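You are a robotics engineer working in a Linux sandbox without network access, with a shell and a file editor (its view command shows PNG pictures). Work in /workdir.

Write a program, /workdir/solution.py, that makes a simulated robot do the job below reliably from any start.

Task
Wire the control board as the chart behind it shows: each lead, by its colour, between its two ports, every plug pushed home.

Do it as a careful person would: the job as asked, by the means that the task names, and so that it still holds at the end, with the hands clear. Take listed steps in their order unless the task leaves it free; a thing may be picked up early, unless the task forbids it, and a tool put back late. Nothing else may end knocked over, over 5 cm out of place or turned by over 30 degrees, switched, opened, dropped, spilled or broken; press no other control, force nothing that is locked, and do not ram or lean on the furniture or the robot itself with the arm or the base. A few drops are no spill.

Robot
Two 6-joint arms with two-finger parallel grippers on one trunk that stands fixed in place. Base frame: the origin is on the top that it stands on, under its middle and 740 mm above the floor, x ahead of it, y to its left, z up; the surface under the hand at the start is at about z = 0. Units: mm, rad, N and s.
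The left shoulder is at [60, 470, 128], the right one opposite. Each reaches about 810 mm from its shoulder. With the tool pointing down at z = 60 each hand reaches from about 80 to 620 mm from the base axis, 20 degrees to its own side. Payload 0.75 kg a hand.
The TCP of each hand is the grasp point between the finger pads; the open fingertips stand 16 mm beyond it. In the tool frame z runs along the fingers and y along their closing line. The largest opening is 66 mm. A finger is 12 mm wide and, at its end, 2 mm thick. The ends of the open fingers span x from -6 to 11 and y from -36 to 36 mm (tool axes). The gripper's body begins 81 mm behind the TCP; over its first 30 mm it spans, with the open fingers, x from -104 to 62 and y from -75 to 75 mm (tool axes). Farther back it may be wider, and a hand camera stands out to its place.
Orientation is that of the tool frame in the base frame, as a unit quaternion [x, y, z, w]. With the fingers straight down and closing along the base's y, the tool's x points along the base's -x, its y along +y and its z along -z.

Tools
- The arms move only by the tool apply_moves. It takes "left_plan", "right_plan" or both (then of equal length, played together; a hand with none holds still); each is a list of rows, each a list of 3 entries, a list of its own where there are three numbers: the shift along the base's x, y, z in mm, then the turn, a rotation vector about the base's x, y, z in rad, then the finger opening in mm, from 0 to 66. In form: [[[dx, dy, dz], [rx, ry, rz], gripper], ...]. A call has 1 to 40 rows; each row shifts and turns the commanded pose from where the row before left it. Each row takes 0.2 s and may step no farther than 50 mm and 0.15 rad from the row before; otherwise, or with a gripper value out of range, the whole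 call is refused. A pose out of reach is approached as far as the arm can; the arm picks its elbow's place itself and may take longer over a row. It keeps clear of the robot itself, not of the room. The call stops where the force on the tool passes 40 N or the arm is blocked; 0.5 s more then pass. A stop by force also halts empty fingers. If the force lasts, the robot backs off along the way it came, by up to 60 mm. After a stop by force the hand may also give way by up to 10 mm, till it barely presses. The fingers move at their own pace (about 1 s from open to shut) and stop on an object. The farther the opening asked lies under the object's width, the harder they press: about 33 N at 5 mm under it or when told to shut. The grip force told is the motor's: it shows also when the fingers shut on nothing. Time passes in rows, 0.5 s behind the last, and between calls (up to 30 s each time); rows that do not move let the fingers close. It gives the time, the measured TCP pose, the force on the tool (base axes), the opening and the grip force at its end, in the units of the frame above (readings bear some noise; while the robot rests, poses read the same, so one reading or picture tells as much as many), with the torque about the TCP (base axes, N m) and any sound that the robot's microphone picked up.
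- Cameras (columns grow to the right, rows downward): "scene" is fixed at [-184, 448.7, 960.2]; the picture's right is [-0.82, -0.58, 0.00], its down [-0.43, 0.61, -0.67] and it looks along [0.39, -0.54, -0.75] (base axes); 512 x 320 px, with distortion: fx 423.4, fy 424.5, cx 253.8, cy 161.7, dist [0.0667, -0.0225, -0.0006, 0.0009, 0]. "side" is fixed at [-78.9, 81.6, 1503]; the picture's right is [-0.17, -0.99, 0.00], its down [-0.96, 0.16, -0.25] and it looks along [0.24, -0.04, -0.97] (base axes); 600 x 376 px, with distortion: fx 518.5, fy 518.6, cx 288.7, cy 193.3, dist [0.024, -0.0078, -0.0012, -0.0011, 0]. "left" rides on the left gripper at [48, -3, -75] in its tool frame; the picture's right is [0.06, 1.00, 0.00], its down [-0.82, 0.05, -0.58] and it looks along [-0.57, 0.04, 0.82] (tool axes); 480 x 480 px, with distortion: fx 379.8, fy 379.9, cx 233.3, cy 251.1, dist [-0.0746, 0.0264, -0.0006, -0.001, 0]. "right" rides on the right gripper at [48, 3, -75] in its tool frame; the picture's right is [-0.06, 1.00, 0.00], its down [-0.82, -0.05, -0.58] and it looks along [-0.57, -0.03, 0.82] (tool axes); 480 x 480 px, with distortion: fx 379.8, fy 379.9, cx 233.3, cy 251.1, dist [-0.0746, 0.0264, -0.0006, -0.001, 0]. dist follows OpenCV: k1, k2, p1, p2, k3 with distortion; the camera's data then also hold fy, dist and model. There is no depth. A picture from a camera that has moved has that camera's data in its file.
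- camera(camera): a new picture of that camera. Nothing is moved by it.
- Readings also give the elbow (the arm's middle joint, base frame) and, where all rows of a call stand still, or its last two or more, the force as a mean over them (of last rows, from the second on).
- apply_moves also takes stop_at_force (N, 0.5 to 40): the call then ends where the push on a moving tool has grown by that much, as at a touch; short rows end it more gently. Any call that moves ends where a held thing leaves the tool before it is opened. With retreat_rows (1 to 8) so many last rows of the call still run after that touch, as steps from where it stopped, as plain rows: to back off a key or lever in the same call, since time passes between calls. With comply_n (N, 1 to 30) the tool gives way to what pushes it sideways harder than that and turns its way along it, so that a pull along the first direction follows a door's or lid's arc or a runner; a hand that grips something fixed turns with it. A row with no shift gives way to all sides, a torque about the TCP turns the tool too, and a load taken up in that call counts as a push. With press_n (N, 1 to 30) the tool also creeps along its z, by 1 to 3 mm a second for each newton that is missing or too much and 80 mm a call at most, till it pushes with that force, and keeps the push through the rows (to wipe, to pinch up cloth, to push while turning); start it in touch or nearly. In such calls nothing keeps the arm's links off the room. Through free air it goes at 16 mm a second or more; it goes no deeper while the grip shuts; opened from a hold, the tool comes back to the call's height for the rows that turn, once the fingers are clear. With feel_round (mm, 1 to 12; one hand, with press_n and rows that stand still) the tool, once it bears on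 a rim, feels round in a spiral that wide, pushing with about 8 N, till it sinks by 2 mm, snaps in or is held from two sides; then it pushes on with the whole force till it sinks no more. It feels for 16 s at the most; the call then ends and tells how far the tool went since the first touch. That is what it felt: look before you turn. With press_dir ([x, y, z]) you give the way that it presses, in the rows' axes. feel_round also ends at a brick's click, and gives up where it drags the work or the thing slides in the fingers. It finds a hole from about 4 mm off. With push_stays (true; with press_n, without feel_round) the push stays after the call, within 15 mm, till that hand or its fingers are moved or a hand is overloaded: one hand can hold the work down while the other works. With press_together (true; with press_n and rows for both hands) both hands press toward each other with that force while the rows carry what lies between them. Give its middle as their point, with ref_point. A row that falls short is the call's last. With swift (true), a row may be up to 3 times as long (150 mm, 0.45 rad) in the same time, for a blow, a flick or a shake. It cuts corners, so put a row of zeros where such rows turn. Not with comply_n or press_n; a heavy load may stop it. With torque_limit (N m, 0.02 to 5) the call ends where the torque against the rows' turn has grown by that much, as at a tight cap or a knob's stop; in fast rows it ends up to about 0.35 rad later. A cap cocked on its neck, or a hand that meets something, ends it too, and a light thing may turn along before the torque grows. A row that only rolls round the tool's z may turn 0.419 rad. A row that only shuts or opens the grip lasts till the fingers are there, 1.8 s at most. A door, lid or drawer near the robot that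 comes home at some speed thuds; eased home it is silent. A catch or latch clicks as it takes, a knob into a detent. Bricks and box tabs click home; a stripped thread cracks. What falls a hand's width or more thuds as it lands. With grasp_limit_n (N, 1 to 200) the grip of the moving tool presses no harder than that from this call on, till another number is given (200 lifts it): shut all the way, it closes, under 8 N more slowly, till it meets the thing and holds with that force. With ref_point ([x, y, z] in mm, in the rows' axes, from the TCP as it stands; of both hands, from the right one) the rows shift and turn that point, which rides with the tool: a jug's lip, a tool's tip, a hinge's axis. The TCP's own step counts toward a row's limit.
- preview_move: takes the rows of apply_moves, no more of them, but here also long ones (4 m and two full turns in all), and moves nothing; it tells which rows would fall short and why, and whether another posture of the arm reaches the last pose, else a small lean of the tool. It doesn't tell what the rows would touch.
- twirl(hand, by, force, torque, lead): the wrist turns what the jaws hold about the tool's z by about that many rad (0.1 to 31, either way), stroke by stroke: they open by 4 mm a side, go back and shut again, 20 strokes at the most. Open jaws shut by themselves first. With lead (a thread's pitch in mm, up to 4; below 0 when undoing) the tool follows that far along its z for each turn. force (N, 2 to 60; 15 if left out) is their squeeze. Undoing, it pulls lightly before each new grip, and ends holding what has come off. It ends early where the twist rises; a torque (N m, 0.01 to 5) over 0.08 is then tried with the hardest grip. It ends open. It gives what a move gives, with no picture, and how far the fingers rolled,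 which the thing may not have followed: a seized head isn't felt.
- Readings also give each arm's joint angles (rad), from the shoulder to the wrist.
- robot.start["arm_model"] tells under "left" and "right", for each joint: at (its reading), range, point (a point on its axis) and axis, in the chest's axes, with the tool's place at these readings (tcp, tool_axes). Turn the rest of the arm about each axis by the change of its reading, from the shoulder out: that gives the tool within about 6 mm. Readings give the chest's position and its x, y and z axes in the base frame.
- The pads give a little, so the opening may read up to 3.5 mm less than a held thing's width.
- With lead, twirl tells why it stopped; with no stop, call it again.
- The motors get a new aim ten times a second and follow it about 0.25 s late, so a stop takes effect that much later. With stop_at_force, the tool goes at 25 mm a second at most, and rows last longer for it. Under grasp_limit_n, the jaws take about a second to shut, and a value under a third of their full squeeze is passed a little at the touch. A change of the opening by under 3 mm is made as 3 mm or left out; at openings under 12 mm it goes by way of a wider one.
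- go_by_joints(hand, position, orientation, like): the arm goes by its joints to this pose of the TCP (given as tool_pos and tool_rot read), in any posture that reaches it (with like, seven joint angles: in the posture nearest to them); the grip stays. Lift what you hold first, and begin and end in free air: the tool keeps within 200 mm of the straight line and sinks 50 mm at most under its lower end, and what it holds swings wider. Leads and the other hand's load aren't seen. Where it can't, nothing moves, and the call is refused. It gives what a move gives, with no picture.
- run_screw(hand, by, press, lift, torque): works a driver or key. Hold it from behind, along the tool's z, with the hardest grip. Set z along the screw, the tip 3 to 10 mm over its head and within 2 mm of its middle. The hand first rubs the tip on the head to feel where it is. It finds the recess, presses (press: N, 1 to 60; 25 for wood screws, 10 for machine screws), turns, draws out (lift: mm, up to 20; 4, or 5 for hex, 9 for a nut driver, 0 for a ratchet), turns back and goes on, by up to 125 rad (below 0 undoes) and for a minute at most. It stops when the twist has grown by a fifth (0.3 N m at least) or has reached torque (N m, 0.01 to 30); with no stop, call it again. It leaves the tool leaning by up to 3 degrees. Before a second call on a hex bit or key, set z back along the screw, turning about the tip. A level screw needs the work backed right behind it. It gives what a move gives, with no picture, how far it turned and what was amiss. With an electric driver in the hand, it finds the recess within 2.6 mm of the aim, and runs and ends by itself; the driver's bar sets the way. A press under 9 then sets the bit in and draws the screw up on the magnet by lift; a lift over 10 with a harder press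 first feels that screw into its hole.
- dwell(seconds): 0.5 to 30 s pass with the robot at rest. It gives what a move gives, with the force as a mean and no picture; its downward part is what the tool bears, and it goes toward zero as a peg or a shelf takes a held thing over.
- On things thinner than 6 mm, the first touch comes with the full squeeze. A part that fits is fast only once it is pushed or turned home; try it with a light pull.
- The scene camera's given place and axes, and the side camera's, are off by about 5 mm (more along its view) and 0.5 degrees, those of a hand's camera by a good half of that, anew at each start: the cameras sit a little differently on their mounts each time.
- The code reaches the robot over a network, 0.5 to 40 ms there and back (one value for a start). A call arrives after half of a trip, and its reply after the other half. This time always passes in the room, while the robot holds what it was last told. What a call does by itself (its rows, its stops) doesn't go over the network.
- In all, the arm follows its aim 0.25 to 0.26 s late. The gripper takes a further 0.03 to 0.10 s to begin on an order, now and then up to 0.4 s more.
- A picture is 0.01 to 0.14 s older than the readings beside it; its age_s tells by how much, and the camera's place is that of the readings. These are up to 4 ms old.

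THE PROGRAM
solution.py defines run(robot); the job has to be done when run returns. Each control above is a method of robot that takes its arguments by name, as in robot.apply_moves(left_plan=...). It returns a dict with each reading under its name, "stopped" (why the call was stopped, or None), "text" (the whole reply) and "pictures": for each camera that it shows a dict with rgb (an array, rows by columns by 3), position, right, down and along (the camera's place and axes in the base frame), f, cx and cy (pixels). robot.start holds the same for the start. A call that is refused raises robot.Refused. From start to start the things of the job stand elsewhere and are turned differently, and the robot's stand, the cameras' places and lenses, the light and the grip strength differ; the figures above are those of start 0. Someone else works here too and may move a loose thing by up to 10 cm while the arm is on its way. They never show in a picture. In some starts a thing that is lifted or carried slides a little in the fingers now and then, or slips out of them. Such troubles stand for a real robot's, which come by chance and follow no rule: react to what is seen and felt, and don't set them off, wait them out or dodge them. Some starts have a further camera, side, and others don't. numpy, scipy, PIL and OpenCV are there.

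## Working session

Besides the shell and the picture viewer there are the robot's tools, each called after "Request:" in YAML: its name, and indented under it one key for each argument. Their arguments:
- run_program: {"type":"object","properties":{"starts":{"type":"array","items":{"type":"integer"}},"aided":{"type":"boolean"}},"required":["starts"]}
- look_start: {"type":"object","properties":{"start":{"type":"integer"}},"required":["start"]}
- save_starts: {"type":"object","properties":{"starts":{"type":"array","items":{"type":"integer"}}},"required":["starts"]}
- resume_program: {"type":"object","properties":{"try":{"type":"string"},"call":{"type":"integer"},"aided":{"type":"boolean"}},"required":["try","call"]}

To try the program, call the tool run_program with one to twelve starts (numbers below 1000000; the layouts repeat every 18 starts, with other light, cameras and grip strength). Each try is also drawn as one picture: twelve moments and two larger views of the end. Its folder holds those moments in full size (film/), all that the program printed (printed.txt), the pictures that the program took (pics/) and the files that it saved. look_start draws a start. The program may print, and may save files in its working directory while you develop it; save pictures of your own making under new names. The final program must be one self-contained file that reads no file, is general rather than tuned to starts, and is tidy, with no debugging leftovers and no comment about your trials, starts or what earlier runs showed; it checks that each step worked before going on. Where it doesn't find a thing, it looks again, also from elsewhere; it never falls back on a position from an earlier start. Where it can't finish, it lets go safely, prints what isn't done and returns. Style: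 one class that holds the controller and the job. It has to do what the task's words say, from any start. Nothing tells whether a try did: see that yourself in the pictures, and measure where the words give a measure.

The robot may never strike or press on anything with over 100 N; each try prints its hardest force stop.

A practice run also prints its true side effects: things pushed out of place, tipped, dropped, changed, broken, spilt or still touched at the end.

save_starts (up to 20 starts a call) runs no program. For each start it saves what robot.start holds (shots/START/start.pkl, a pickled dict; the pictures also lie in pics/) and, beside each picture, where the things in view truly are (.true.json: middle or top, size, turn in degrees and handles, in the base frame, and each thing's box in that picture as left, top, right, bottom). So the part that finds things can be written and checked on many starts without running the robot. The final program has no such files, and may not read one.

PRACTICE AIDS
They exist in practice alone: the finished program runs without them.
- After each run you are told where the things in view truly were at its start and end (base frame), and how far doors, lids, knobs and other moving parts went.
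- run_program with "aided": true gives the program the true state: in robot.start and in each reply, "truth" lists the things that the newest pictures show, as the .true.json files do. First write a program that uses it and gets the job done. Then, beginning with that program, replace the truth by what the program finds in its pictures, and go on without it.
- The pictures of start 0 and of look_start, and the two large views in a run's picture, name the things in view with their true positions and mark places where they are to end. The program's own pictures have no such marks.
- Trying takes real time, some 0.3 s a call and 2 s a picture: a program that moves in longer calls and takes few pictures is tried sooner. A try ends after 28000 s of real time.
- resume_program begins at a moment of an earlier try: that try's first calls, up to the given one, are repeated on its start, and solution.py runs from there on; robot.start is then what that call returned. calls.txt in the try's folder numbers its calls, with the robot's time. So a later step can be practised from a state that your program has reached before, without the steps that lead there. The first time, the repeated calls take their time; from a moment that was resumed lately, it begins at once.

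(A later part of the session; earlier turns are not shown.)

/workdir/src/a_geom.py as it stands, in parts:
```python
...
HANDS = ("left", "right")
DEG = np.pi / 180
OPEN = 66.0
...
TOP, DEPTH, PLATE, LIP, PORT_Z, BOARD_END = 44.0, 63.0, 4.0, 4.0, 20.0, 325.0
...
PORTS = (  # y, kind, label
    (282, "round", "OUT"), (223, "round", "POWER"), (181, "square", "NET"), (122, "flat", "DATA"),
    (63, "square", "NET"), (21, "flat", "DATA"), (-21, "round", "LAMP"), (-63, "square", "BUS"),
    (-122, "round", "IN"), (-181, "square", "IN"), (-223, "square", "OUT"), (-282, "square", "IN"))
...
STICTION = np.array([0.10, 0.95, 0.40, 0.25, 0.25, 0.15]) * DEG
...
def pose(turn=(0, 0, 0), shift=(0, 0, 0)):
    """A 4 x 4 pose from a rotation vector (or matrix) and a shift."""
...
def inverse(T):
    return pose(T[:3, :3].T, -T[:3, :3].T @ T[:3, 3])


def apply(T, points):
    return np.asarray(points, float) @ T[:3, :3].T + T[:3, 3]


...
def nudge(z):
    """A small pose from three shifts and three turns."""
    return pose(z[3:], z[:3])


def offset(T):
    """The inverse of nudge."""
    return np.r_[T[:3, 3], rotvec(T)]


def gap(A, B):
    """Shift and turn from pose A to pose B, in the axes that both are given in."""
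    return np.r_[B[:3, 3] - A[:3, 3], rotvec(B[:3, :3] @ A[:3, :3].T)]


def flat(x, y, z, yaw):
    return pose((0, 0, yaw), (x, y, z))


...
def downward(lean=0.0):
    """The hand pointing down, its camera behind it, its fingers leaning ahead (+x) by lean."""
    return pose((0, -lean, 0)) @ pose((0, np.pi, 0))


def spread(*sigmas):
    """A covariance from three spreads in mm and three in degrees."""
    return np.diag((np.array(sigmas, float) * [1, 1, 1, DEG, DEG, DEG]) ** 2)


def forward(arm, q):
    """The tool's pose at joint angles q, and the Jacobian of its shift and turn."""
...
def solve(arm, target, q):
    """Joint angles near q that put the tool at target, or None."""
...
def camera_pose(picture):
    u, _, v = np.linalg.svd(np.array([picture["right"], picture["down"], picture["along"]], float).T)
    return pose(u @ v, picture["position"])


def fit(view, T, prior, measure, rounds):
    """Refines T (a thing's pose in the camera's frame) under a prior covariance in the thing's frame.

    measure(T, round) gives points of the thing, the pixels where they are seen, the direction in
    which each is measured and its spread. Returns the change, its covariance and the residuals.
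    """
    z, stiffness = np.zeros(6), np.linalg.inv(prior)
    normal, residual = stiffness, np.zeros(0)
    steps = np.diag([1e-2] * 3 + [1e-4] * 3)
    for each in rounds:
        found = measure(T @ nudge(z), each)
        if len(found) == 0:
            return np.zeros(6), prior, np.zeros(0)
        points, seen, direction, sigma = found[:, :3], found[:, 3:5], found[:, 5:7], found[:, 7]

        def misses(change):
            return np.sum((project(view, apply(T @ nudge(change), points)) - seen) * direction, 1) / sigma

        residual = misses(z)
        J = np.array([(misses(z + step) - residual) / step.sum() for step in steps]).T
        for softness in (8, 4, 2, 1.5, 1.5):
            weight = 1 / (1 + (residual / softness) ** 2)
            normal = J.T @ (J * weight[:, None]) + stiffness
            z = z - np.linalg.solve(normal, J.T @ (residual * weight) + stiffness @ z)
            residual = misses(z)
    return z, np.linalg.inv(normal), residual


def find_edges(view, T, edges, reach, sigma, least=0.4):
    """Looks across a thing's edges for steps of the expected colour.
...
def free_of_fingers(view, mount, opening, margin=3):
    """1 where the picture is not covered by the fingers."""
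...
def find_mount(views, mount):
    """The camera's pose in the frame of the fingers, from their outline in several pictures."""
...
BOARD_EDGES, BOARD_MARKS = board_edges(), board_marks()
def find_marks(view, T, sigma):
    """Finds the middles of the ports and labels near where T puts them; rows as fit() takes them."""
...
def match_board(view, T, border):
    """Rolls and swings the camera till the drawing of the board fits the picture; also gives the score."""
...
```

View /workdir/v/a.png

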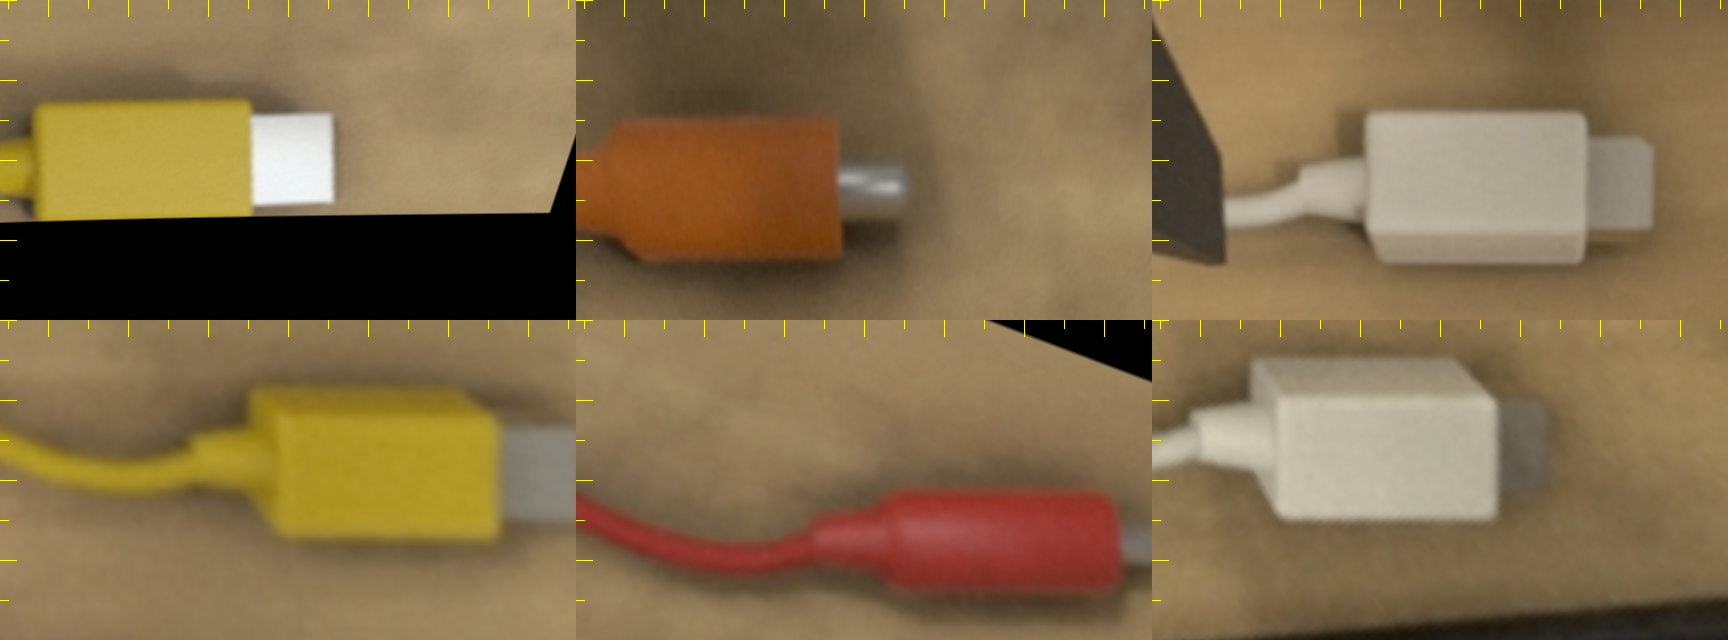

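```bash
cd /workdir; cat > src/c_ctrl.py <<'E'


# ---------------------------------------------------------------------------- controller and job

class Wiring:
    """Drives the arms, keeps the calibration and the map of the bench, and does the job."""

    SLOT = {"left": slice(4, 16), "right": slice(16, 28)}

    def __init__(self, robot):
        self.robot = robot
        self.reply = robot.start
        chest = pose(np.array(self.reply["chest axes"], float).T, self.reply["chest position"])
        self.arm, self.q, self.aim, self.slack, self.mount, self.grip = {}, {}, {}, {}, {}, {}
        for hand in HANDS:
            model = self.reply["arm_model"][hand]
            real = np.linalg.norm(model["axis"], axis=1) > 0.5
            axes = np.array(model["axis"], float)[real] @ chest[:3, :3].T
            u, _, v = np.linalg.svd(np.array(model["tool_axes"], float).T)
            self.arm[hand] = {"axis": axes / np.linalg.norm(axes, axis=1)[:, None], "real": real,
                              "point": apply(chest, np.array(model["point"])[real]),
                              "at": np.array(model["at"])[real], "range": np.array(model["range"])[real],
                              "tool": chest @ pose(u @ v, model["tcp"])}
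            self.q[hand] = self.joints(hand)
            self.aim[hand] = self.q[hand].copy()
            self.slack[hand] = np.zeros(6)
            self.grip[hand] = OPEN
            self.mount[hand] = inverse(self.read_pose(hand)) @ camera_pose(self.reply["pictures"][hand])
        self.given_mount = dict(self.mount)
        # The board's place, height and yaw; for each arm its joints' errors and its hand's offset.
        self.state = np.zeros(28)
        arm_doubt = np.r_[np.array([0.8, 0.8, 0.8, 2, 2, 3.5]) * DEG, 4, 4, 4, 0.4 * DEG, 0.4 * DEG, 0.4 * DEG]
        self.doubt = np.diag(np.r_[30, 30, 0.4, 4 * DEG, arm_doubt, arm_doubt] ** 2)
        self.drift = {hand: np.eye(4) for hand in HANDS}

    # ------------------------------------------------------------------------ where the hands are

    def read_pose(self, hand):
        return pose(Rotation.from_quat(self.reply[hand + "_tool_rot"]).as_matrix(), self.reply[hand + "_tool_pos"])

    def joints(self, hand):
        return np.array(self.reply[hand + "_joint angles"], float)[self.arm[hand]["real"]]

    def board(self, state=None):
        return flat(*(self.state if state is None else state)[:4])

    def modelled(self, hand, q, state=None):
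        """The pose of the fingers at joint readings q, by the calibration."""
        errors = (self.state if state is None else state)[self.SLOT[hand]]
        return forward(self.arm[hand], q + errors[:6])[0] @ nudge(errors[6:])

    def hand_pose(self, hand):
        return self.modelled(hand, self.q[hand]) @ self.drift[hand]

    def joints_for(self, hand, target, near):
        """The joint readings at which the fingers are at target, or None."""
        errors = self.state[self.SLOT[hand]]
        q = solve(self.arm[hand], target @ inverse(nudge(errors[6:]) @ self.drift[hand]), near + errors[:6])
        return None if q is None else q - errors[:6]

    # ------------------------------------------------------------------------ moving

    def send(self, hand, aims, **options):
        """Plays commanded joint angles, one row each."""
        for first in range(0, len(aims), 40):
            rows, before = [], forward(self.arm[hand], self.aim[hand])[0]
            for aim in aims[first:first + 40]:
                after = forward(self.arm[hand], aim)[0]
                step, before = gap(before, after), after
                rows.append([step[:3].tolist(), step[3:].tolist(), float(self.grip[hand])])
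                self.aim[hand] = aim
            self.reply = self.robot.apply_moves(**{hand + "_plan": rows}, **options)
            self.q = {each: self.joints(each) for each in HANDS}
            if self.reply["stopped"]:
                self.aim[hand], self.slack[hand] = self.q[hand].copy(), np.zeros(6)
                return False
        return True

    def follow(self, hand, path, rest=0, **options):
        """Leads the joints through the readings in path, aiming ahead by what friction takes."""
        start = previous = self.q[hand]
        aim, slack, aims = self.aim[hand], self.slack[hand], []
        for q in path:
            step = q - previous
            leaning = np.where(np.abs(step) > 0.03 * DEG, np.sign(step) * STICTION, slack)
            aim, slack, previous = aim + step + leaning - slack, leaning, q
            aims.append(aim)
        if not self.send(hand, aims + aims[-1:] * rest, **options):
            return False
        moved = (self.q[hand] - start) * np.sign(slack) > 0.15 * DEG
        self.slack[hand] = np.where(moved, slack, np.clip(slack + previous - self.q[hand], -STICTION, STICTION))
        return True

    def route(self, hand, targets, start, q, pace=28.0):
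        """Joint readings along straight lines from start through the targets, or None."""
        path = []
        for target in targets:
            miss = gap(start, target)
            count = max(1, int(np.ceil(max(np.linalg.norm(miss[:3]) / pace, np.linalg.norm(miss[3:]) / 0.1))))
            for share in np.arange(1, count + 1) / count:
                between = pose(pose(miss[3:] * share)[:3, :3] @ start[:3, :3], start[:3, 3] + miss[:3] * share)
                q = self.joints_for(hand, between, q)
                if q is None:
                    return None
                path.append(q)
            start = target
        return path

    def go(self, hand, *targets, pace=28.0, rest=0, **options):
        path = self.route(hand, targets, self.hand_pose(hand), self.q[hand], pace)
        return path is not None and self.follow(hand, path, rest, **options)

    def set_grip(self, hand, opening, rest=0, **options):
        self.grip[hand] = opening
        self.send(hand, [self.aim[hand]] * (1 + rest), **options)
        return self.reply[hand + "_gripper_width"]

    # ------------------------------------------------------------------------ looking

    def snap(self, hand):
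        view = dict(self.robot.camera(camera=hand)["pictures"][hand], hand=hand)
        smooth = cv2.GaussianBlur(view["rgb"].astype(np.float32), (0, 0), 0.7)
        view.update(root=np.sqrt(smooth), log=np.log(smooth + 12), q=self.q[hand].copy(),
                    opening=self.reply[hand + "_gripper_width"])
        view["free"] = free_of_fingers(view, self.mount[hand], view["opening"])
        view["eye"] = self.hand_pose(hand) @ self.mount[hand]
        return view

    def register(self, view, coarse=False):
        """Finds the board in a picture, and by it the hand's true pose; the calibration learns from that."""
        hand, q = view["hand"], view["q"]
        # The board's pose in the hand's frame, about a pivot at the fingers, and its doubt.
        expected = inverse(self.modelled(hand, q)) @ self.board()
        pivot = inverse(expected) @ pose(expected[:3, :3], (0, 0, 20))

        def seen_from(state):
            return inverse(self.modelled(hand, q, state)) @ self.board(state) @ pivot

        base = seen_from(self.state)
        slope = np.zeros((6, len(self.state)))
        for k in np.r_[0:4, self.SLOT[hand]]:
            slope[:, k] = offset(inverse(base) @ seen_from(self.state + 1e-4 * np.eye(len(self.state))[k])) / 1e-4
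        prior = slope @ self.doubt @ slope.T + spread(0.6, 0.8, 0.5, 0.25, 0.2, 0.25)
        T = inverse(self.mount[hand]) @ base

        def measure(T, each):
            T = T @ inverse(pivot)
            rows = find_edges(view, T, BOARD_EDGES, each, 1.5 + each / 3) if each >= 2 else find_marks(view, T, each)
            if len(rows):
                rows[:, :3] = apply(inverse(pivot), rows[:, :3])
            return rows

        z = np.zeros(6)
        if coarse:
            score, found = match_board(view, T @ inverse(pivot), 30)
            if score < 0.45:
                return 0
            z = fit(view, T, prior, measure, (14, 9, 6, 4), offset(inverse(T) @ found @ pivot))[0]
        z, left, residual = fit(view, T, prior, measure, (0.8, 0.4, 0.3), z)
        good = int(np.sum(np.abs(residual) < 2.5))
        if good < 4 or good < 0.7 * len(residual):
            return 0
        gain = self.doubt @ slope.T @ np.linalg.inv(prior)
        self.state = self.state + gain @ z
        self.doubt = self.doubt - gain @ (prior - left) @ gain.T
        true = self.board() @ pivot @ inverse(base @ nudge(z))
        self.drift[hand] = inverse(self.modelled(hand, q)) @ true
        view["eye"] = true @ self.mount[hand]
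        return good
E
python3 - <<'E'
s=open('/workdir/src/a_geom.py').read()
s=s.replace("def fit(view, T, prior, measure, rounds):","def fit(view, T, prior, measure, rounds, guess=(0,) * 6):").replace("    z, stiffness = np.zeros(6), np.linalg.inv(prior)","    z, stiffness = np.array(guess, float), np.linalg.inv(prior)")
open('/workdir/src/a_geom.py','w').write(s)
E
cat > src/x_dev.py <<'E'


import pickle as _pickle, time as _time
np.set_printoptions(suppress=True, linewidth=200, precision=1)
class Tap:
    """development only: records every call"""
    def __init__(self, robot):
        self._r = robot; self.start = robot.start; self.Refused = robot.Refused; self.log = [('start', {}, self.slim(robot.start))]; self.truth = robot.start.get('truth'); self.n = 0
    def slim(self, r):
        r = dict(r); r['pictures'] = {c: dict(p, rgb=cv2.imencode('.png', p['rgb'])[1]) for c, p in r.get('pictures', {}).items()}; return r
    def __getattr__(self, name):
        def call(**kw):
            r = getattr(self._r, name)(**kw); self.log.append((name, kw, self.slim(r))); self.n += 1
            if r.get('truth'): self.truth = r['truth']
            return r
        return call
    def save(self): _pickle.dump(self.log, open('log.pkl', 'wb'))
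def degs(z): return np.r_[z[:3], np.degrees(z[3:])]
E
cat > src/e1.py <<'E'
NOSE={'orange':10,'red':10,'white':9,'yellow':11,'blue':11}
def tplug(tap,name,near):
    c=[t for t in tap.truth if t['name']==name+' plug']; t=min(c,key=lambda t:np.hypot(*(np.array(t['centre'][:2])-near[:2])))
    return flat(*t['centre'],(t['yaw']+90)*DEG)@pose(shift=(t['size'][2]/2-NOSE[name],0,0)),t
def calib(w,h,by):
    w.state[:2]=420,by; V=[]
    for y,x,z,yaw,lean in ((-130,300,150,0,0),(-200,340,90,25,20),(-110,340,90,-25,10),(-120,360,55,0,25)):
        w.go(h,flat(x,by+y,z,yaw*DEG)@downward(lean*DEG),rest=2); V.append(w.snap(h))
    w.mount[h]=find_mount(V,w.mount[h])
    for k,v in enumerate(V):
        v['free']=free_of_fingers(v,w.mount[h],v['opening']); print('reg',w.register(v,coarse=k<3),w.state[:3],np.degrees(w.state[3]),degs(offset(w.drift[h])))
    print(np.degrees(w.state[w.SLOT[h]][:6]),degs(w.state[w.SLOT[h]][6:]))
def settle(w,h,T,n=3,**kw):
    for k in range(n):
        w.go(h,T,**kw); e=degs(gap(T,w.hand_pose(h))); print('   settle',e)
        if np.linalg.norm(e[:3])<.8: break
def job(tap):
    w=Wiring(tap); h='right'; by=-186
    w.go('left',flat(300,420,220,0)@downward())
    calib(w,h,by)
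    for name,near,port,lean in (('orange',(346,-259),8,20),('yellow',(246,-423),9,20)):
        P,t=tplug(tap,name,np.array(near)); P[2,3]=6.5; lean*=DEG
        G=pose(shift=(-20,0,-5.5))@downward(lean)@pose(shift=(-11.5,0,-15.6))
        up=lambda T,d: pose(shift=(0,0,d))@T
        w.grip[h]=34
        w.go(h,up(w.hand_pose(h),50),up(P@G,60)); w.snap(h)
        settle(w,h,up(P@G,20)); w.snap(h)
        settle(w,h,P@G,pace=8); w.snap(h)
        print('grip',w.set_grip(h,0),w.reply[h+'_grip_force'],w.reply[h+'_force']); w.snap(h)
        inh=inverse(w.hand_pose(h))@P
        w.go(h,up(w.hand_pose(h),45)); w.snap(h)
        Q=w.board()@pose(shift=(0,PORTS[port][0],PORT_Z)); at=lambda d: Q@pose(shift=(-NOSE[name]-d,0,0))@inverse(inh)
        w.go(h,up(at(40),30),at(30)); 
        for d in (30,18,8,3):
            settle(w,h,at(d),pace=8); v=w.snap(h); print(name,d,'reg',w.register(v),'est',degs(offset(inverse(Q)@w.hand_pose(h)@inh)),'true',degs(offset(inverse(Q)@tplug(tap,name,Q[:3,3])[0])),tplug(tap,name,Q[:3,3])[1]['tilt'],w.reply[h+'_force'])
        for k in range(14):
            T=forward(w.arm[h],w.aim[h])[0]; T[0,3]+=3; w.send(h,[solve(w.arm[h],T,w.aim[h])]); v=w.snap(h); rd=degs(offset(inverse(Q)@w.hand_pose(h)@inh))
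            st=(w.state.copy(),w.doubt.copy(),dict(w.drift)); n=w.register(v); 
            print(k,'read',rd,n,'seen',degs(offset(inverse(Q)@w.hand_pose(h)@inh)),'true',degs(offset(inverse(Q)@tplug(tap,name,Q[:3,3])[0]))[[0,1,2,5]],tplug(tap,name,Q[:3,3])[1]['tilt'],w.reply[h+'_force'],w.reply['stopped'],[l for l in w.reply['text'].split('\n') if 'sound' in l or 'click' in l])
            w.state,w.doubt,w.drift=st
            if w.reply['stopped']: break
        w.aim[h]=w.aim[h]; w.send(h,[w.q[h]+(w.aim[h]-w.q[h])*u for u in (.7,.4,.1,0)]); w.slack[h]*=0
        w.set_grip(h,30); w.snap(h); w.go(h,up(w.hand_pose(h),50)); w.snap(h); print('end',degs(offset(inverse(Q)@tplug(tap,name,Q[:3,3])[0])))
def run(robot):
    tap=Tap(robot)
    try: job(tap)
    finally: tap.save()
E
cat src/a_geom.py src/c_ctrl.py src/x_dev.py src/e1.py > solution.py; python3 -c "import solution"
```

```text
(no output)
```

Request:
run_program:
  starts: [0]
  aided: true

```text
start 0: the program ran to its end; ended at 85 s after 120 calls; force stops 0; side effects: none; picture: runs/005_start0/film.png
truly, at the start (base frame, mm): red lead middle [329.0, -38.0, 3.0]; red plug middle [325.0, 93.0, 6.0], turned 2.0 degrees; red plug middle [333.0, -168.0, 6.0], turned -178.0 degrees; blue lead middle [178.0, -41.0, 3.0]; blue plug middle [159.0, 90.0, 7.0], turned 8.0 degrees; blue plug middle [197.0, -172.0, 7.0], turned -172.0 degrees; white lead middle [378.0, -72.0, 3.0]; white plug middle [366.0, 58.0, 6.0], turned 5.0 degrees; white plug middle [389.0, -202.0, 6.0], turned -175.0 degrees; orange lead middle [346.0, -389.0, 3.0]; orange plug middle [346.0, -259.0, 6.0], turned 0.0 degrees; orange plug middle [345.0, -520.0, 6.0], turned 180.0 degrees; yellow lead middle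 [248.0, -290.0, 3.0]; yellow plug middle [250.0, -158.0, 7.0], turned -1.0 degrees; yellow plug middle [246.0, -423.0, 7.0], turned 179.0 degrees; green lead middle [305.0, -408.0, 3.0]
truly, at the end (base frame, mm): red lead middle [329.0, -38.0, 3.0]; red plug middle [325.0, 93.0, 6.0], turned 2.0 degrees; red plug middle [333.0, -168.0, 6.0], turned -178.0 degrees; blue lead middle [178.0, -41.0, 3.0]; blue plug middle [159.0, 90.0, 7.0], turned 8.0 degrees; blue plug middle [197.0, -172.0, 7.0], turned -172.0 degrees; white lead middle [378.0, -72.0, 3.0]; white plug middle [366.0, 58.0, 6.0], turned 5.0 degrees; white plug middle [389.0, -202.0, 6.0], turned -175.0 degrees; orange lead middle [306.0, -393.0, 5.0]; orange plug middle [353.0, -274.0, 6.0], turned -36.0 degrees; orange plug middle [323.0, -513.0, 7.0], turned -150.0 degrees; yellow lead middle [292.0, -311.0, 6.0]; yellow plug middle [237.0, -194.0, 7.0], turned 14.0 degrees; yellow plug middle [392.0, -376.0, 7.0], turned -101.0 degrees; green lead middle [304.0, -408.0, 3.0]
le [ 1.6 -0.3  0.9 -0.3 -0.2  0.1]
yellow 8 reg 5 est [-17.5  -0.2   0.9  -0.3  -0.2   0.1] true [-23.9  -6.    1.9   0.    0.   -1.7] 90 [4.8, 0.9, -3.5]
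   settle [-1.2  1.2  0.6  0.1 -0.1 -0.3]
   settle [ 0.5 -0.9  0.1  0.1  0.1  0. ]
   settle [ 0.5  0.6 -0.5 -0.1 -0.2  0.4]
yellow 3 reg 5 est [-13.3   0.7  -0.3  -0.1  -0.2   0.3] true [-18.9  -5.1   0.9   0.    0.   -1.7] 90 [1.2, -0.6, 1.8]
0 read [-13.3   0.7  -2.6  -0.2   0.1   0.3] 7 seen [-13.3   0.4  -3.7  -0.1   0.1   0.3] true [-19.9  -6.1  -2.1  -1.7] 90 [-4.4, -1.0, 0.6] None []
1 read [-11.6   0.5  -3.3  -0.2   0.3   0.4] 7 seen [-11.9   0.3  -3.8  -0.2   0.3   0.4] true [-17.9  -6.1  -3.1  -1.7] 90 [-5.0, -1.9, -0.1] None []
2 read [-9.   0.1 -3.3 -0.3  0.4  0.4] 5 seen [-9.1  0.  -3.3 -0.3  0.4  0.4] true [-14.9  -6.1  -2.1  -1.7] 90 [-5.5, -2.2, -0.5] None []
3 read [-6.2 -0.3 -4.  -0.3  0.4  0.3] 5 seen [-6.4 -0.2 -4.3 -0.3  0.4  0.3] true [-11.9  -6.2  -3.1  -1.7] 90 [-5.4, -1.9, -0.3] None []
4 read [-6.1  0.1 -5.6 -0.4  0.9  0.5] 5 seen [-6.3 -0.  -5.7 -0.4  0.9  0.5] true [-11.9  -6.2  -4.1  -1.7] 89 [-11.1, -1.6, 2.3] None []
5 read [-6.   0.5 -7.5 -0.5  1.4  0.5] 6 seen [-6.4  0.2 -7.5 -0.5  1.5  0.5] true [-11.9  -6.2  -6.1  -1.7] 89 [-16.4, -2.0, 3.2] None []
6 read [-5.9  0.7 -9.  -0.6  1.8  0.4] 6 seen [-6.2  0.3 -9.1 -0.5  1.9  0.4] true [-11.9  -6.2  -8.1  -1.7] 88 [-21.6, -3.0, 4.6] None []
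7 read [ -5.3   0.7 -10.9  -0.6   2.5   0.3] 6 seen [ -5.8   0.5 -11.1  -0.6   2.5   0.3] true [-11.9  -5.9  -9.1  -0.7] 88 [-28.8, -2.9, 6.8] None []
8 read [ -4.9   0.9 -11.7  -0.8   2.8   0.3] 6 seen [ -5.1   0.5 -12.1  -0.8   2.9   0.4] true [-11.9  -5.9 -10.1  -0.7] 90 [-32.1, -2.8, 6.3] None []
9 read [ -4.5   1.  -13.2  -0.9   3.3   0.4] 6 seen [ -4.8   0.6 -13.3  -0.9   3.4   0.5] true [-11.9  -5.9 -11.1  -0.7] 93 [-34.0, -3.1, 7.1] None []
10 read [ -3.4   0.3 -14.9  -1.    3.7   0.3] 6 seen [ -4.7   0.2 -14.5  -0.9   3.8   0.3] true [-11.9  -5.9 -12.1  -0.7] 95 [-35.6, -4.3, 8.1] None []
11 read [ -0.9   0.7 -15.6  -1.    3.8   0.4] 6 seen [ -1.9   0.3 -15.3  -0.9   3.9   0.4] true [-11.9  -5.9 -12.1  -0.7] 95 [-37.0, -3.5, 7.5] None []
12 read [  2.1   0.8 -15.8  -1.    3.8   0.4] 6 seen [  1.6   0.5 -15.9  -0.9   3.9   0.4] true [-11.9  -5.9 -12.1  -0.7] 95 [-33.2, -2.1, 2.6] None []
13 read [  6.6   1.  -16.   -1.    3.7   0.3] 5 seen [  6.9   0.8 -16.3  -0.9   3.7   0.4] true [-11.9  -5.9 -12.1  -0.7] 95 [-28.7, -0.5, 1.3] None []
end [-15.2 -13.6 -13.1   0.    0.  -11.7]
```

```bash
cd /workdir; ls; wc -l src/*; cat src/a_geom.py
```

```text
ba0.pkl
ba0.py
ba1.pkl
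ba1.py
ba2.pkl
ba2.py
base.py
fitk.py
kin.py
lib.py
mont.py
pics
runs
shots
solution.py
src
start0
t_mark.py
v
vis0.py
  370 src/a_geom.py
  169 src/c_ctrl.py
   47 src/e1.py
   18 src/x_dev.py
  604 total
"""Wires the control board as the chart behind it shows."""
import cv2
import numpy as np
from scipy.spatial.transform import Rotation

HANDS = ("left", "right")
DEG = np.pi / 180
OPEN = 66.0

# The board, in its own frame: the origin lies on the bench under the middle of the modules'
# front faces; x points into them, y to the left, z up.
TOP, DEPTH, PLATE, LIP, PORT_Z, BOARD_END = 44.0, 63.0, 4.0, 4.0, 20.0, 325.0
WOOD, BLACK = (165, 128, 75), (28, 28, 28)
MODULES = (  # y, width, colour, width of the printed name, and its ink's middle from y
    (282, 58, (175, 140, 30), 41, 1.9), (202, 90, (180, 170, 150), 39, 0.7), (122, 58, (45, 43, 40), 40, -0.1),
    (0, 174, (110, 110, 105), 82, -0.2), (-122, 58, (190, 90, 30), 34, -0.6), (-202, 90, (35, 115, 105), 38, 0.6),
    (-282, 58, (80, 50, 115), 42, 0.0))
PORTS = (  # y, kind, label
    (282, "round", "OUT"), (223, "round", "POWER"), (181, "square", "NET"), (122, "flat", "DATA"),
    (63, "square", "NET"), (21, "flat", "DATA"), (-21, "round", "LAMP"), (-63, "square", "BUS"),
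    (-122, "round", "IN"), (-181, "square", "IN"), (-223, "square", "OUT"), (-282, "square", "IN"))
LABELS = {  # width, and the ink's middle from the label's: to the left, upward
    "OUT": (19, 0.5, 0.2), "POWER": (29, 0.0, 0.2), "NET": (18, 1.0, 0.2), "DATA": (23, 0.6, 0.0),
    "LAMP": (26, -0.7, -0.1), "BUS": (18.5, 0.5, -0.1), "IN": (9, 0.15, 0.0)}
MOUTHS = {"round": (8.0, 8.0), "square": (14.5, 11.0), "flat": (14.6, 7.2)}

# A finger's outline in the hand's frame, y counted outward from its pad.
FINGER = np.array([(17.0, 16.5, -15.0), (11.8, 1.0, 15.6), (11.5, 0.0, 15.6), (1.7, 0.0, 16.0), (-17.3, 5.6, -35.0)])

# Half of the band within which friction holds each joint.
STICTION = np.array([0.10, 0.95, 0.40, 0.25, 0.25, 0.15]) * DEG


# ---------------------------------------------------------------------------- geometry

def pose(turn=(0, 0, 0), shift=(0, 0, 0)):
    """A 4 x 4 pose from a rotation vector (or matrix) and a shift."""
    T = np.eye(4)
    turn = np.array(turn, float)
    T[:3, :3] = turn if turn.ndim == 2 else cv2.Rodrigues(turn)[0]
    T[:3, 3] = shift
    return T


def inverse(T):
    return pose(T[:3, :3].T, -T[:3, :3].T @ T[:3, 3])


def apply(T, points):
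    return np.asarray(points, float) @ T[:3, :3].T + T[:3, 3]


def rotvec(R):
    return Rotation.from_matrix(R[:3, :3]).as_rotvec()


def nudge(z):
    """A small pose from three shifts and three turns."""
    return pose(z[3:], z[:3])


def offset(T):
    """The inverse of nudge."""
    return np.r_[T[:3, 3], rotvec(T)]


def gap(A, B):
    """Shift and turn from pose A to pose B, in the axes that both are given in."""
    return np.r_[B[:3, 3] - A[:3, 3], rotvec(B[:3, :3] @ A[:3, :3].T)]


def flat(x, y, z, yaw):
    return pose((0, 0, yaw), (x, y, z))


def heading(T):
    return np.arctan2(T[1, 0], T[0, 0])


def wrap(angle):
    return (angle + np.pi) % (2 * np.pi) - np.pi


def downward(lean=0.0):
    """The hand pointing down, its camera behind it, its fingers leaning ahead (+x) by lean."""
    return pose((0, -lean, 0)) @ pose((0, np.pi, 0))


def spread(*sigmas):
    """A covariance from three spreads in mm and three in degrees."""
    return np.diag((np.array(sigmas, float) * [1, 1, 1, DEG, DEG, DEG]) ** 2)


def forward(arm, q):
    """The tool's pose at joint angles q, and the Jacobian of its shift and turn."""
    T, axes, points = np.eye(4), [], []
    for axis, point, angle in zip(arm["axis"], arm["point"], q - arm["at"]):
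        axes.append(T[:3, :3] @ axis)
        points.append(apply(T, point))
        R = cv2.Rodrigues(axis * angle)[0]
        T = T @ pose(R, point - R @ point)
    T = T @ arm["tool"]
    axes = np.array(axes)
    return T, np.vstack([np.cross(axes, T[:3, 3] - np.array(points)).T, axes.T])


def solve(arm, target, q):
    """Joint angles near q that put the tool at target, or None."""
    q = np.array(q, float)
    weight = np.array([1, 1, 1, 200, 200, 200.0])
    for _ in range(40):
        T, J = forward(arm, q)
        miss, J = gap(T, target) * weight, J * weight[:, None]
        if np.abs(miss).max() < 0.01:
            return q
        step = np.linalg.solve(J.T @ J + 4 * np.eye(6), J.T @ miss)
        q = np.clip(q + step * min(1, 0.5 / np.abs(step).max()), *arm["range"].T)
    return None


def project(view, points):
    """Pixels of points given in the camera's frame."""
    points = np.asarray(points, float)
    depth = np.maximum(points[..., 2], 5.0)
    x, y = np.clip(points[..., 0] / depth, -3, 3), np.clip(points[..., 1] / depth, -3, 3)
    k1, k2, p1, p2 = view["dist"][:4]
    r2 = np.minimum(x * x + y * y, 1.5)
    scale = 1 + k1 * r2 + k2 * r2 * r2
    return np.stack([view["f"] * (x * scale + 2 * p1 * x * y + p2 * (r2 + 2 * x * x)) + view["cx"],
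                     view["fy"] * (y * scale + p1 * (r2 + 2 * y * y) + 2 * p2 * x * y) + view["cy"]], -1)


def sample(image, pixels):
    pixels = np.asarray(pixels, np.float32)
    if pixels.ndim == 2:
        return sample(image, pixels[:, None])[:, 0]
    return cv2.remap(image, pixels[..., 0], pixels[..., 1], cv2.INTER_LINEAR)


def camera_pose(picture):
    u, _, v = np.linalg.svd(np.array([picture["right"], picture["down"], picture["along"]], float).T)
    return pose(u @ v, picture["position"])


def fit(view, T, prior, measure, rounds, guess=(0,) * 6):
    """Refines T (a thing's pose in the camera's frame) under a prior covariance in the thing's frame.

    measure(T, round) gives points of the thing, the pixels where they are seen, the direction in
    which each is measured and its spread. Returns the change, its covariance and the residuals.
    """
    z, stiffness = np.array(guess, float), np.linalg.inv(prior)
    normal, residual = stiffness, np.zeros(0)
    steps = np.diag([1e-2] * 3 + [1e-4] * 3)
    for each in rounds:
        found = measure(T @ nudge(z), each)
        if len(found) == 0:
            return np.zeros(6), prior, np.zeros(0)
        points, seen, direction, sigma = found[:, :3], found[:, 3:5], found[:, 5:7], found[:, 7]

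        def misses(change):
            return np.sum((project(view, apply(T @ nudge(change), points)) - seen) * direction, 1) / sigma

        residual = misses(z)
        J = np.array([(misses(z + step) - residual) / step.sum() for step in steps]).T
        for softness in (8, 4, 2, 1.5, 1.5):
            weight = 1 / (1 + (residual / softness) ** 2)
            normal = J.T @ (J * weight[:, None]) + stiffness
            z = z - np.linalg.solve(normal, J.T @ (residual * weight) + stiffness @ z)
            residual = misses(z)
    return z, np.linalg.inv(normal), residual


def find_edges(view, T, edges, reach, sigma, least=0.4):
    """Looks across a thing's edges for steps of the expected colour.

    Each row of edges holds a point, the edge's direction, a direction to its inner side and the
    colour step (inner less outer, in roots of the values). Returns rows as fit() takes them.
    """
    points, along, inward, contrast = edges[:, :3], edges[:, 3:6], edges[:, 6:9], edges[:, 9:]
    pixels = project(view, apply(T, points))
    tangent = project(view, apply(T, points + along)) - pixels
    across = np.c_[-tangent[:, 1], tangent[:, 0]] / (np.linalg.norm(tangent, axis=1)[:, None] + 1e-9)
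    across *= np.sign(np.sum(across * (project(view, apply(T, points + inward)) - pixels), 1))[:, None]
    ticks = np.arange(-reach - 1.5, reach + 1.6, 0.5)
    line = pixels[:, None] + across[:, None] * ticks[None, :, None]
    shade = np.einsum("nkc,nc->nk", sample(view["root"], line), contrast / np.linalg.norm(contrast, axis=1)[:, None])
    free = sample(view["free"], line) > 0.99
    step = (shade[:, 4:] - shade[:, :-4]) * (free[:, 4:] & free[:, :-4])
    best = step[:, 1:-1].argmax(1) + 1
    before, peak, after = (step[np.arange(len(step)), best + k] for k in (-1, 0, 1))
    good = (peak > least) & (before > 0) & (after > 0) & (peak >= np.maximum(before, after))
    good &= sample(view["free"], pixels) > 0.99
    place = ticks[best + 2] + 0.25 * (before - after) / np.minimum(before - 2 * peak + after, -1e-6)
    return np.c_[points, pixels + across * place[:, None], across, np.full(len(points), sigma)][good]


def edge_rows(start, end, inward, inner, outer, pitch=6.0, margin=4.0):
    """Points along a straight edge, as find_edges() takes them."""
    start, end = np.array(start, float), np.array(end, float)
    length = np.linalg.norm(end - start)
    along = (end - start) / length
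    return [np.r_[start + along * s, along, inward, np.sqrt(inner) - np.sqrt(outer)]
            for s in np.linspace(margin, length - margin, max(2, int(length / pitch)))]


# ---------------------------------------------------------------------------- the fingers

def finger_outline(opening, side):
    return FINGER * [1, side, 1] + [0, side * opening / 2, 0]


def free_of_fingers(view, mount, opening, margin=3):
    """1 where the picture is not covered by the fingers."""
    height, width = view["rgb"].shape[:2]
    free = np.ones((height, width), np.uint8)
    for side in (-1, 1):
        far, *tip, root = project(view, apply(inverse(mount), finger_outline(opening, side)))
        far, root = tip[0] + 8 * (far - tip[0]), tip[-1] + 3 * (root - tip[-1])
        outline = np.array([far, *tip, root, (far[0], root[1])])
        cv2.fillPoly(free, [np.int32(outline * 4)], 0, shift=2)
    free[[0, -1]], free[:, [0, -1]] = 0, 0
    return cv2.erode(free, np.ones((2 * margin + 1,) * 2, np.uint8)).astype(np.float32)


def find_mount(views, mount):
    """The camera's pose in the frame of the fingers, from their outline in several pictures."""
    brightest = np.max([view["root"] for view in views], 0)
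    view = dict(views[0], root=brightest, free=np.ones(brightest.shape[:2], np.float32))
    rows = []
    for side in (-1, 1):
        far, back, tip, front, root = finger_outline(view["opening"], side)
        rows += edge_rows(back, (back + far) / 2, (0, side, -3), BLACK, WOOD, 2, 1.5)
        rows += edge_rows(tip, front, (0, side, 0), BLACK, WOOD, 1, 1.5)
        rows += edge_rows(front, (front + root) / 2, (0, side, 0), BLACK, WOOD, 3, 1.5)
    z, _, residual = fit(view, inverse(mount), spread(4, 4, 4, 0.3, 0.3, 0.3),
                         lambda T, reach: find_edges(view, T, np.array(rows), reach, reach / 5, 0.8), (30, 15, 6, 3))
    if np.sum(np.abs(residual) < 2) < len(rows) / 2:
        return None
    return inverse(inverse(mount) @ nudge(z))


# ---------------------------------------------------------------------------- the board

def board_edges():
    rows = edge_rows((-LIP, -BOARD_END, 0), (-LIP, BOARD_END, 0), (0, 0, 1), BLACK, WOOD)
    for y, width, colour, _, _ in MODULES:
        colour = np.array(colour)
        if colour.max() < 60:
            continue
        rows += edge_rows((0, y - width / 2, PLATE), (0, y + width / 2, PLATE), (0, 0, 1), colour, BLACK)
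        for side in (-1, 1):
            end = y + side * width / 2
            rows += edge_rows((0, end, PLATE), (0, end, TOP), (0, -side, 0), colour, colour * 0.3)
            rows += edge_rows((0, end, TOP), (0.6 * DEPTH, end, TOP), (0, -side, 0), colour, colour * 0.3)
    return np.array(rows)


def board_marks():
    """The ports and the printing: middle, its ink's offset, upward direction, width and height."""
    marks = []
    for y, kind, label in PORTS:
        width, aside, up = LABELS[label]
        marks.append(((0, y, PORT_Z), (0, 0), (0, 0, 1), *MOUTHS[kind]))
        marks.append(((0, y, 36.0), (aside, up), (0, 0, 1), width, 7.0))
        marks.append(((10.3, y, TOP + 0.25), (aside, up), (1, 0, 0), width, 7.0))
    return marks + [((28.4, y, TOP + 0.25), (aside, 0), (1, 0, 0), width, 9.0) for y, _, _, width, aside in MODULES]


BOARD_EDGES, BOARD_MARKS = board_edges(), board_marks()


def find_marks(view, T, sigma):
    """Finds the middles of the ports and labels near where T puts them; rows as fit() takes them."""
    rows, eye = [], inverse(T)[:3, 3]
    left = np.array([0.0, 1.0, 0.0])
    for index, (middle, ink, up, width, height) in enumerate(BOARD_MARKS):
        middle, up = np.array(middle, float), np.array(up, float)
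        sight = eye - middle
        distance = np.linalg.norm(sight)
        if sight @ np.cross(up, left) * view["f"] < 0.45 * distance ** 2 or index in view.get("hidden", ()):
            continue
        a = np.arange(-width / 2 - 3, width / 2 + 3.1, 0.4)
        b = np.arange(-height / 2 - 2, height / 2 + 2.1, 0.4)
        place = middle
        for _ in range(2):
            pixels = project(view, apply(T, place + a[None, :, None] * left + b[:, None, None] * up))
            shown = sample(view["free"], pixels).min(0) > 0.99
            whole = shown[4:-4].all()
            if shown.sum() < 25 or (not whole and index % 3 == 0 and index < 36):
                break
            patch = sample(view["log"], pixels)[:, shown]
            low, high = (cv2.blur(rim.mean(0, keepdims=True), (9, 1)) for rim in (patch[:2], patch[-2:]))
            share = np.linspace(0, 1, len(b))[:, None, None]
            ink_depth = np.linalg.norm(patch - low * (1 - share) - high * share, axis=-1)
            full = np.percentile(ink_depth, 93)
            if full < 0.15:
                break
            weight = np.clip(ink_depth / full - 0.3, 0, 0.5)
            move = np.array([weight.sum(0) @ a[shown], weight.sum(1) @ b]) / weight.sum()
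            place = place + (move[0] - ink[0]) * whole * left + move[1] * up
        else:
            breadth = np.sqrt(weight.sum(1) @ (b - move[1]) ** 2 / weight.sum()) / height
            if not 0.17 < breadth < 0.42 or abs(move[1]) > 0.8 or np.linalg.norm(low - high, axis=-1).max() > 0.6:
                continue
            seen = place + (ink[0] if whole else move[0]) * left
            point = middle + (ink[0] if whole else move[0]) * left + ink[1] * whole * up
            pixel, to_left, to_up = project(view, apply(T, [seen, seen + left, seen + up]))
            for line, size in ((to_left - pixel, 1 if whole else 3), (to_up - pixel, 1 + width / 15 if whole else 0)):
                if size:
                    rows.append(np.r_[point, pixel, np.array([-line[1], line[0]]) / np.linalg.norm(line), sigma * size, index])
    return np.array(rows)


def sketch_board(view, T, shrink, border):
    """A coarse drawing of the board at T, with its coverage as a fourth channel."""
    size = np.array(view["rgb"].shape[:2]) // shrink + 2 * border
    image = np.zeros((*size, 4), np.uint8)

    def face(corners, colour):
        corners = apply(T, corners)
        if corners[:, 2].min() > 15:
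            pixels = project(view, corners) / shrink + border
            cv2.fillConvexPoly(image, np.int32(pixels * 8), [int(v) for v in colour] + [255], 8, 3)

    for y in range(-340, 340, 20):
        face([(-25, y, 0), (DEPTH + 40, y, 0), (DEPTH + 40, y + 20, 0), (-25, y + 20, 0)], WOOD)
    for y in np.arange(-BOARD_END, BOARD_END, 26):
        face([(-LIP, y, 0), (DEPTH + LIP, y, PLATE), (DEPTH + LIP, y + 26, PLATE), (-LIP, y + 26, 0)], BLACK)
    eye = inverse(T)[:3, 3]
    for y, width, colour, _, _ in sorted(MODULES, key=lambda module: -abs(module[0] - eye[1])):
        a, b, colour = y - width / 2, y + width / 2, np.array(colour)
        for end in (a, b):
            face([(0, end, PLATE), (DEPTH, end, PLATE), (DEPTH, end, TOP), (0, end, TOP)], colour * 0.5)
        face([(0, a, PLATE), (0, b, PLATE), (0, b, TOP), (0, a, TOP)], colour * 0.85)
        face([(0, a, TOP), (0, b, TOP), (DEPTH, b, TOP), (DEPTH, a, TOP)], colour)
    return image.astype(np.float32)


def correlate(image, shown, pattern, covered):
    """Normalised correlation of a masked pattern over a masked image, and the overlap's area."""
    def slide(a, b):
        return cv2.matchTemplate(np.ascontiguousarray(a, np.float32), np.ascontiguousarray(b, np.float32), cv2.TM_CCORR)

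    area = slide(shown, covered) + 1
    both = first = second = 0
    for k in range(3):
        a, b = image[..., k] * shown, pattern[..., k] * covered
        sum_a, sum_b = slide(a, covered), slide(shown, b)
        both = both + slide(a, b) - sum_a * sum_b / area
        first = first + slide(a * image[..., k], covered) - sum_a ** 2 / area
        second = second + slide(shown, b * pattern[..., k]) - sum_b ** 2 / area
    return both / np.sqrt(np.maximum(first * second, 1.0)), area


def match_board(view, T, border):
    """Rolls and swings the camera till the drawing of the board fits the picture; also gives the score."""
    shrink = 4
    picture = cv2.resize(view["root"], None, fx=1 / shrink, fy=1 / shrink, interpolation=cv2.INTER_AREA)
    free = cv2.resize(view["free"], None, fx=1 / shrink, fy=1 / shrink, interpolation=cv2.INTER_AREA) > 0.99
    best = (-1.0, T)
    for roll in np.arange(-8, 9, 2) * DEG:
        rolled = pose((0, 0, roll)) @ T
        sketch = sketch_board(view, rolled, shrink, border)
        score, area = correlate(np.sqrt(sketch[..., :3]), sketch[..., 3] / 255, picture, free)
        score *= area > 1200
        row, column = np.unravel_index(score.argmax(), score.shape)
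        if score[row, column] > best[0]:
            swing = np.array([row - border, border - column, 0]) * shrink / view["f"]
            best = (score[row, column], pose(swing) @ rolled)
    return best
```

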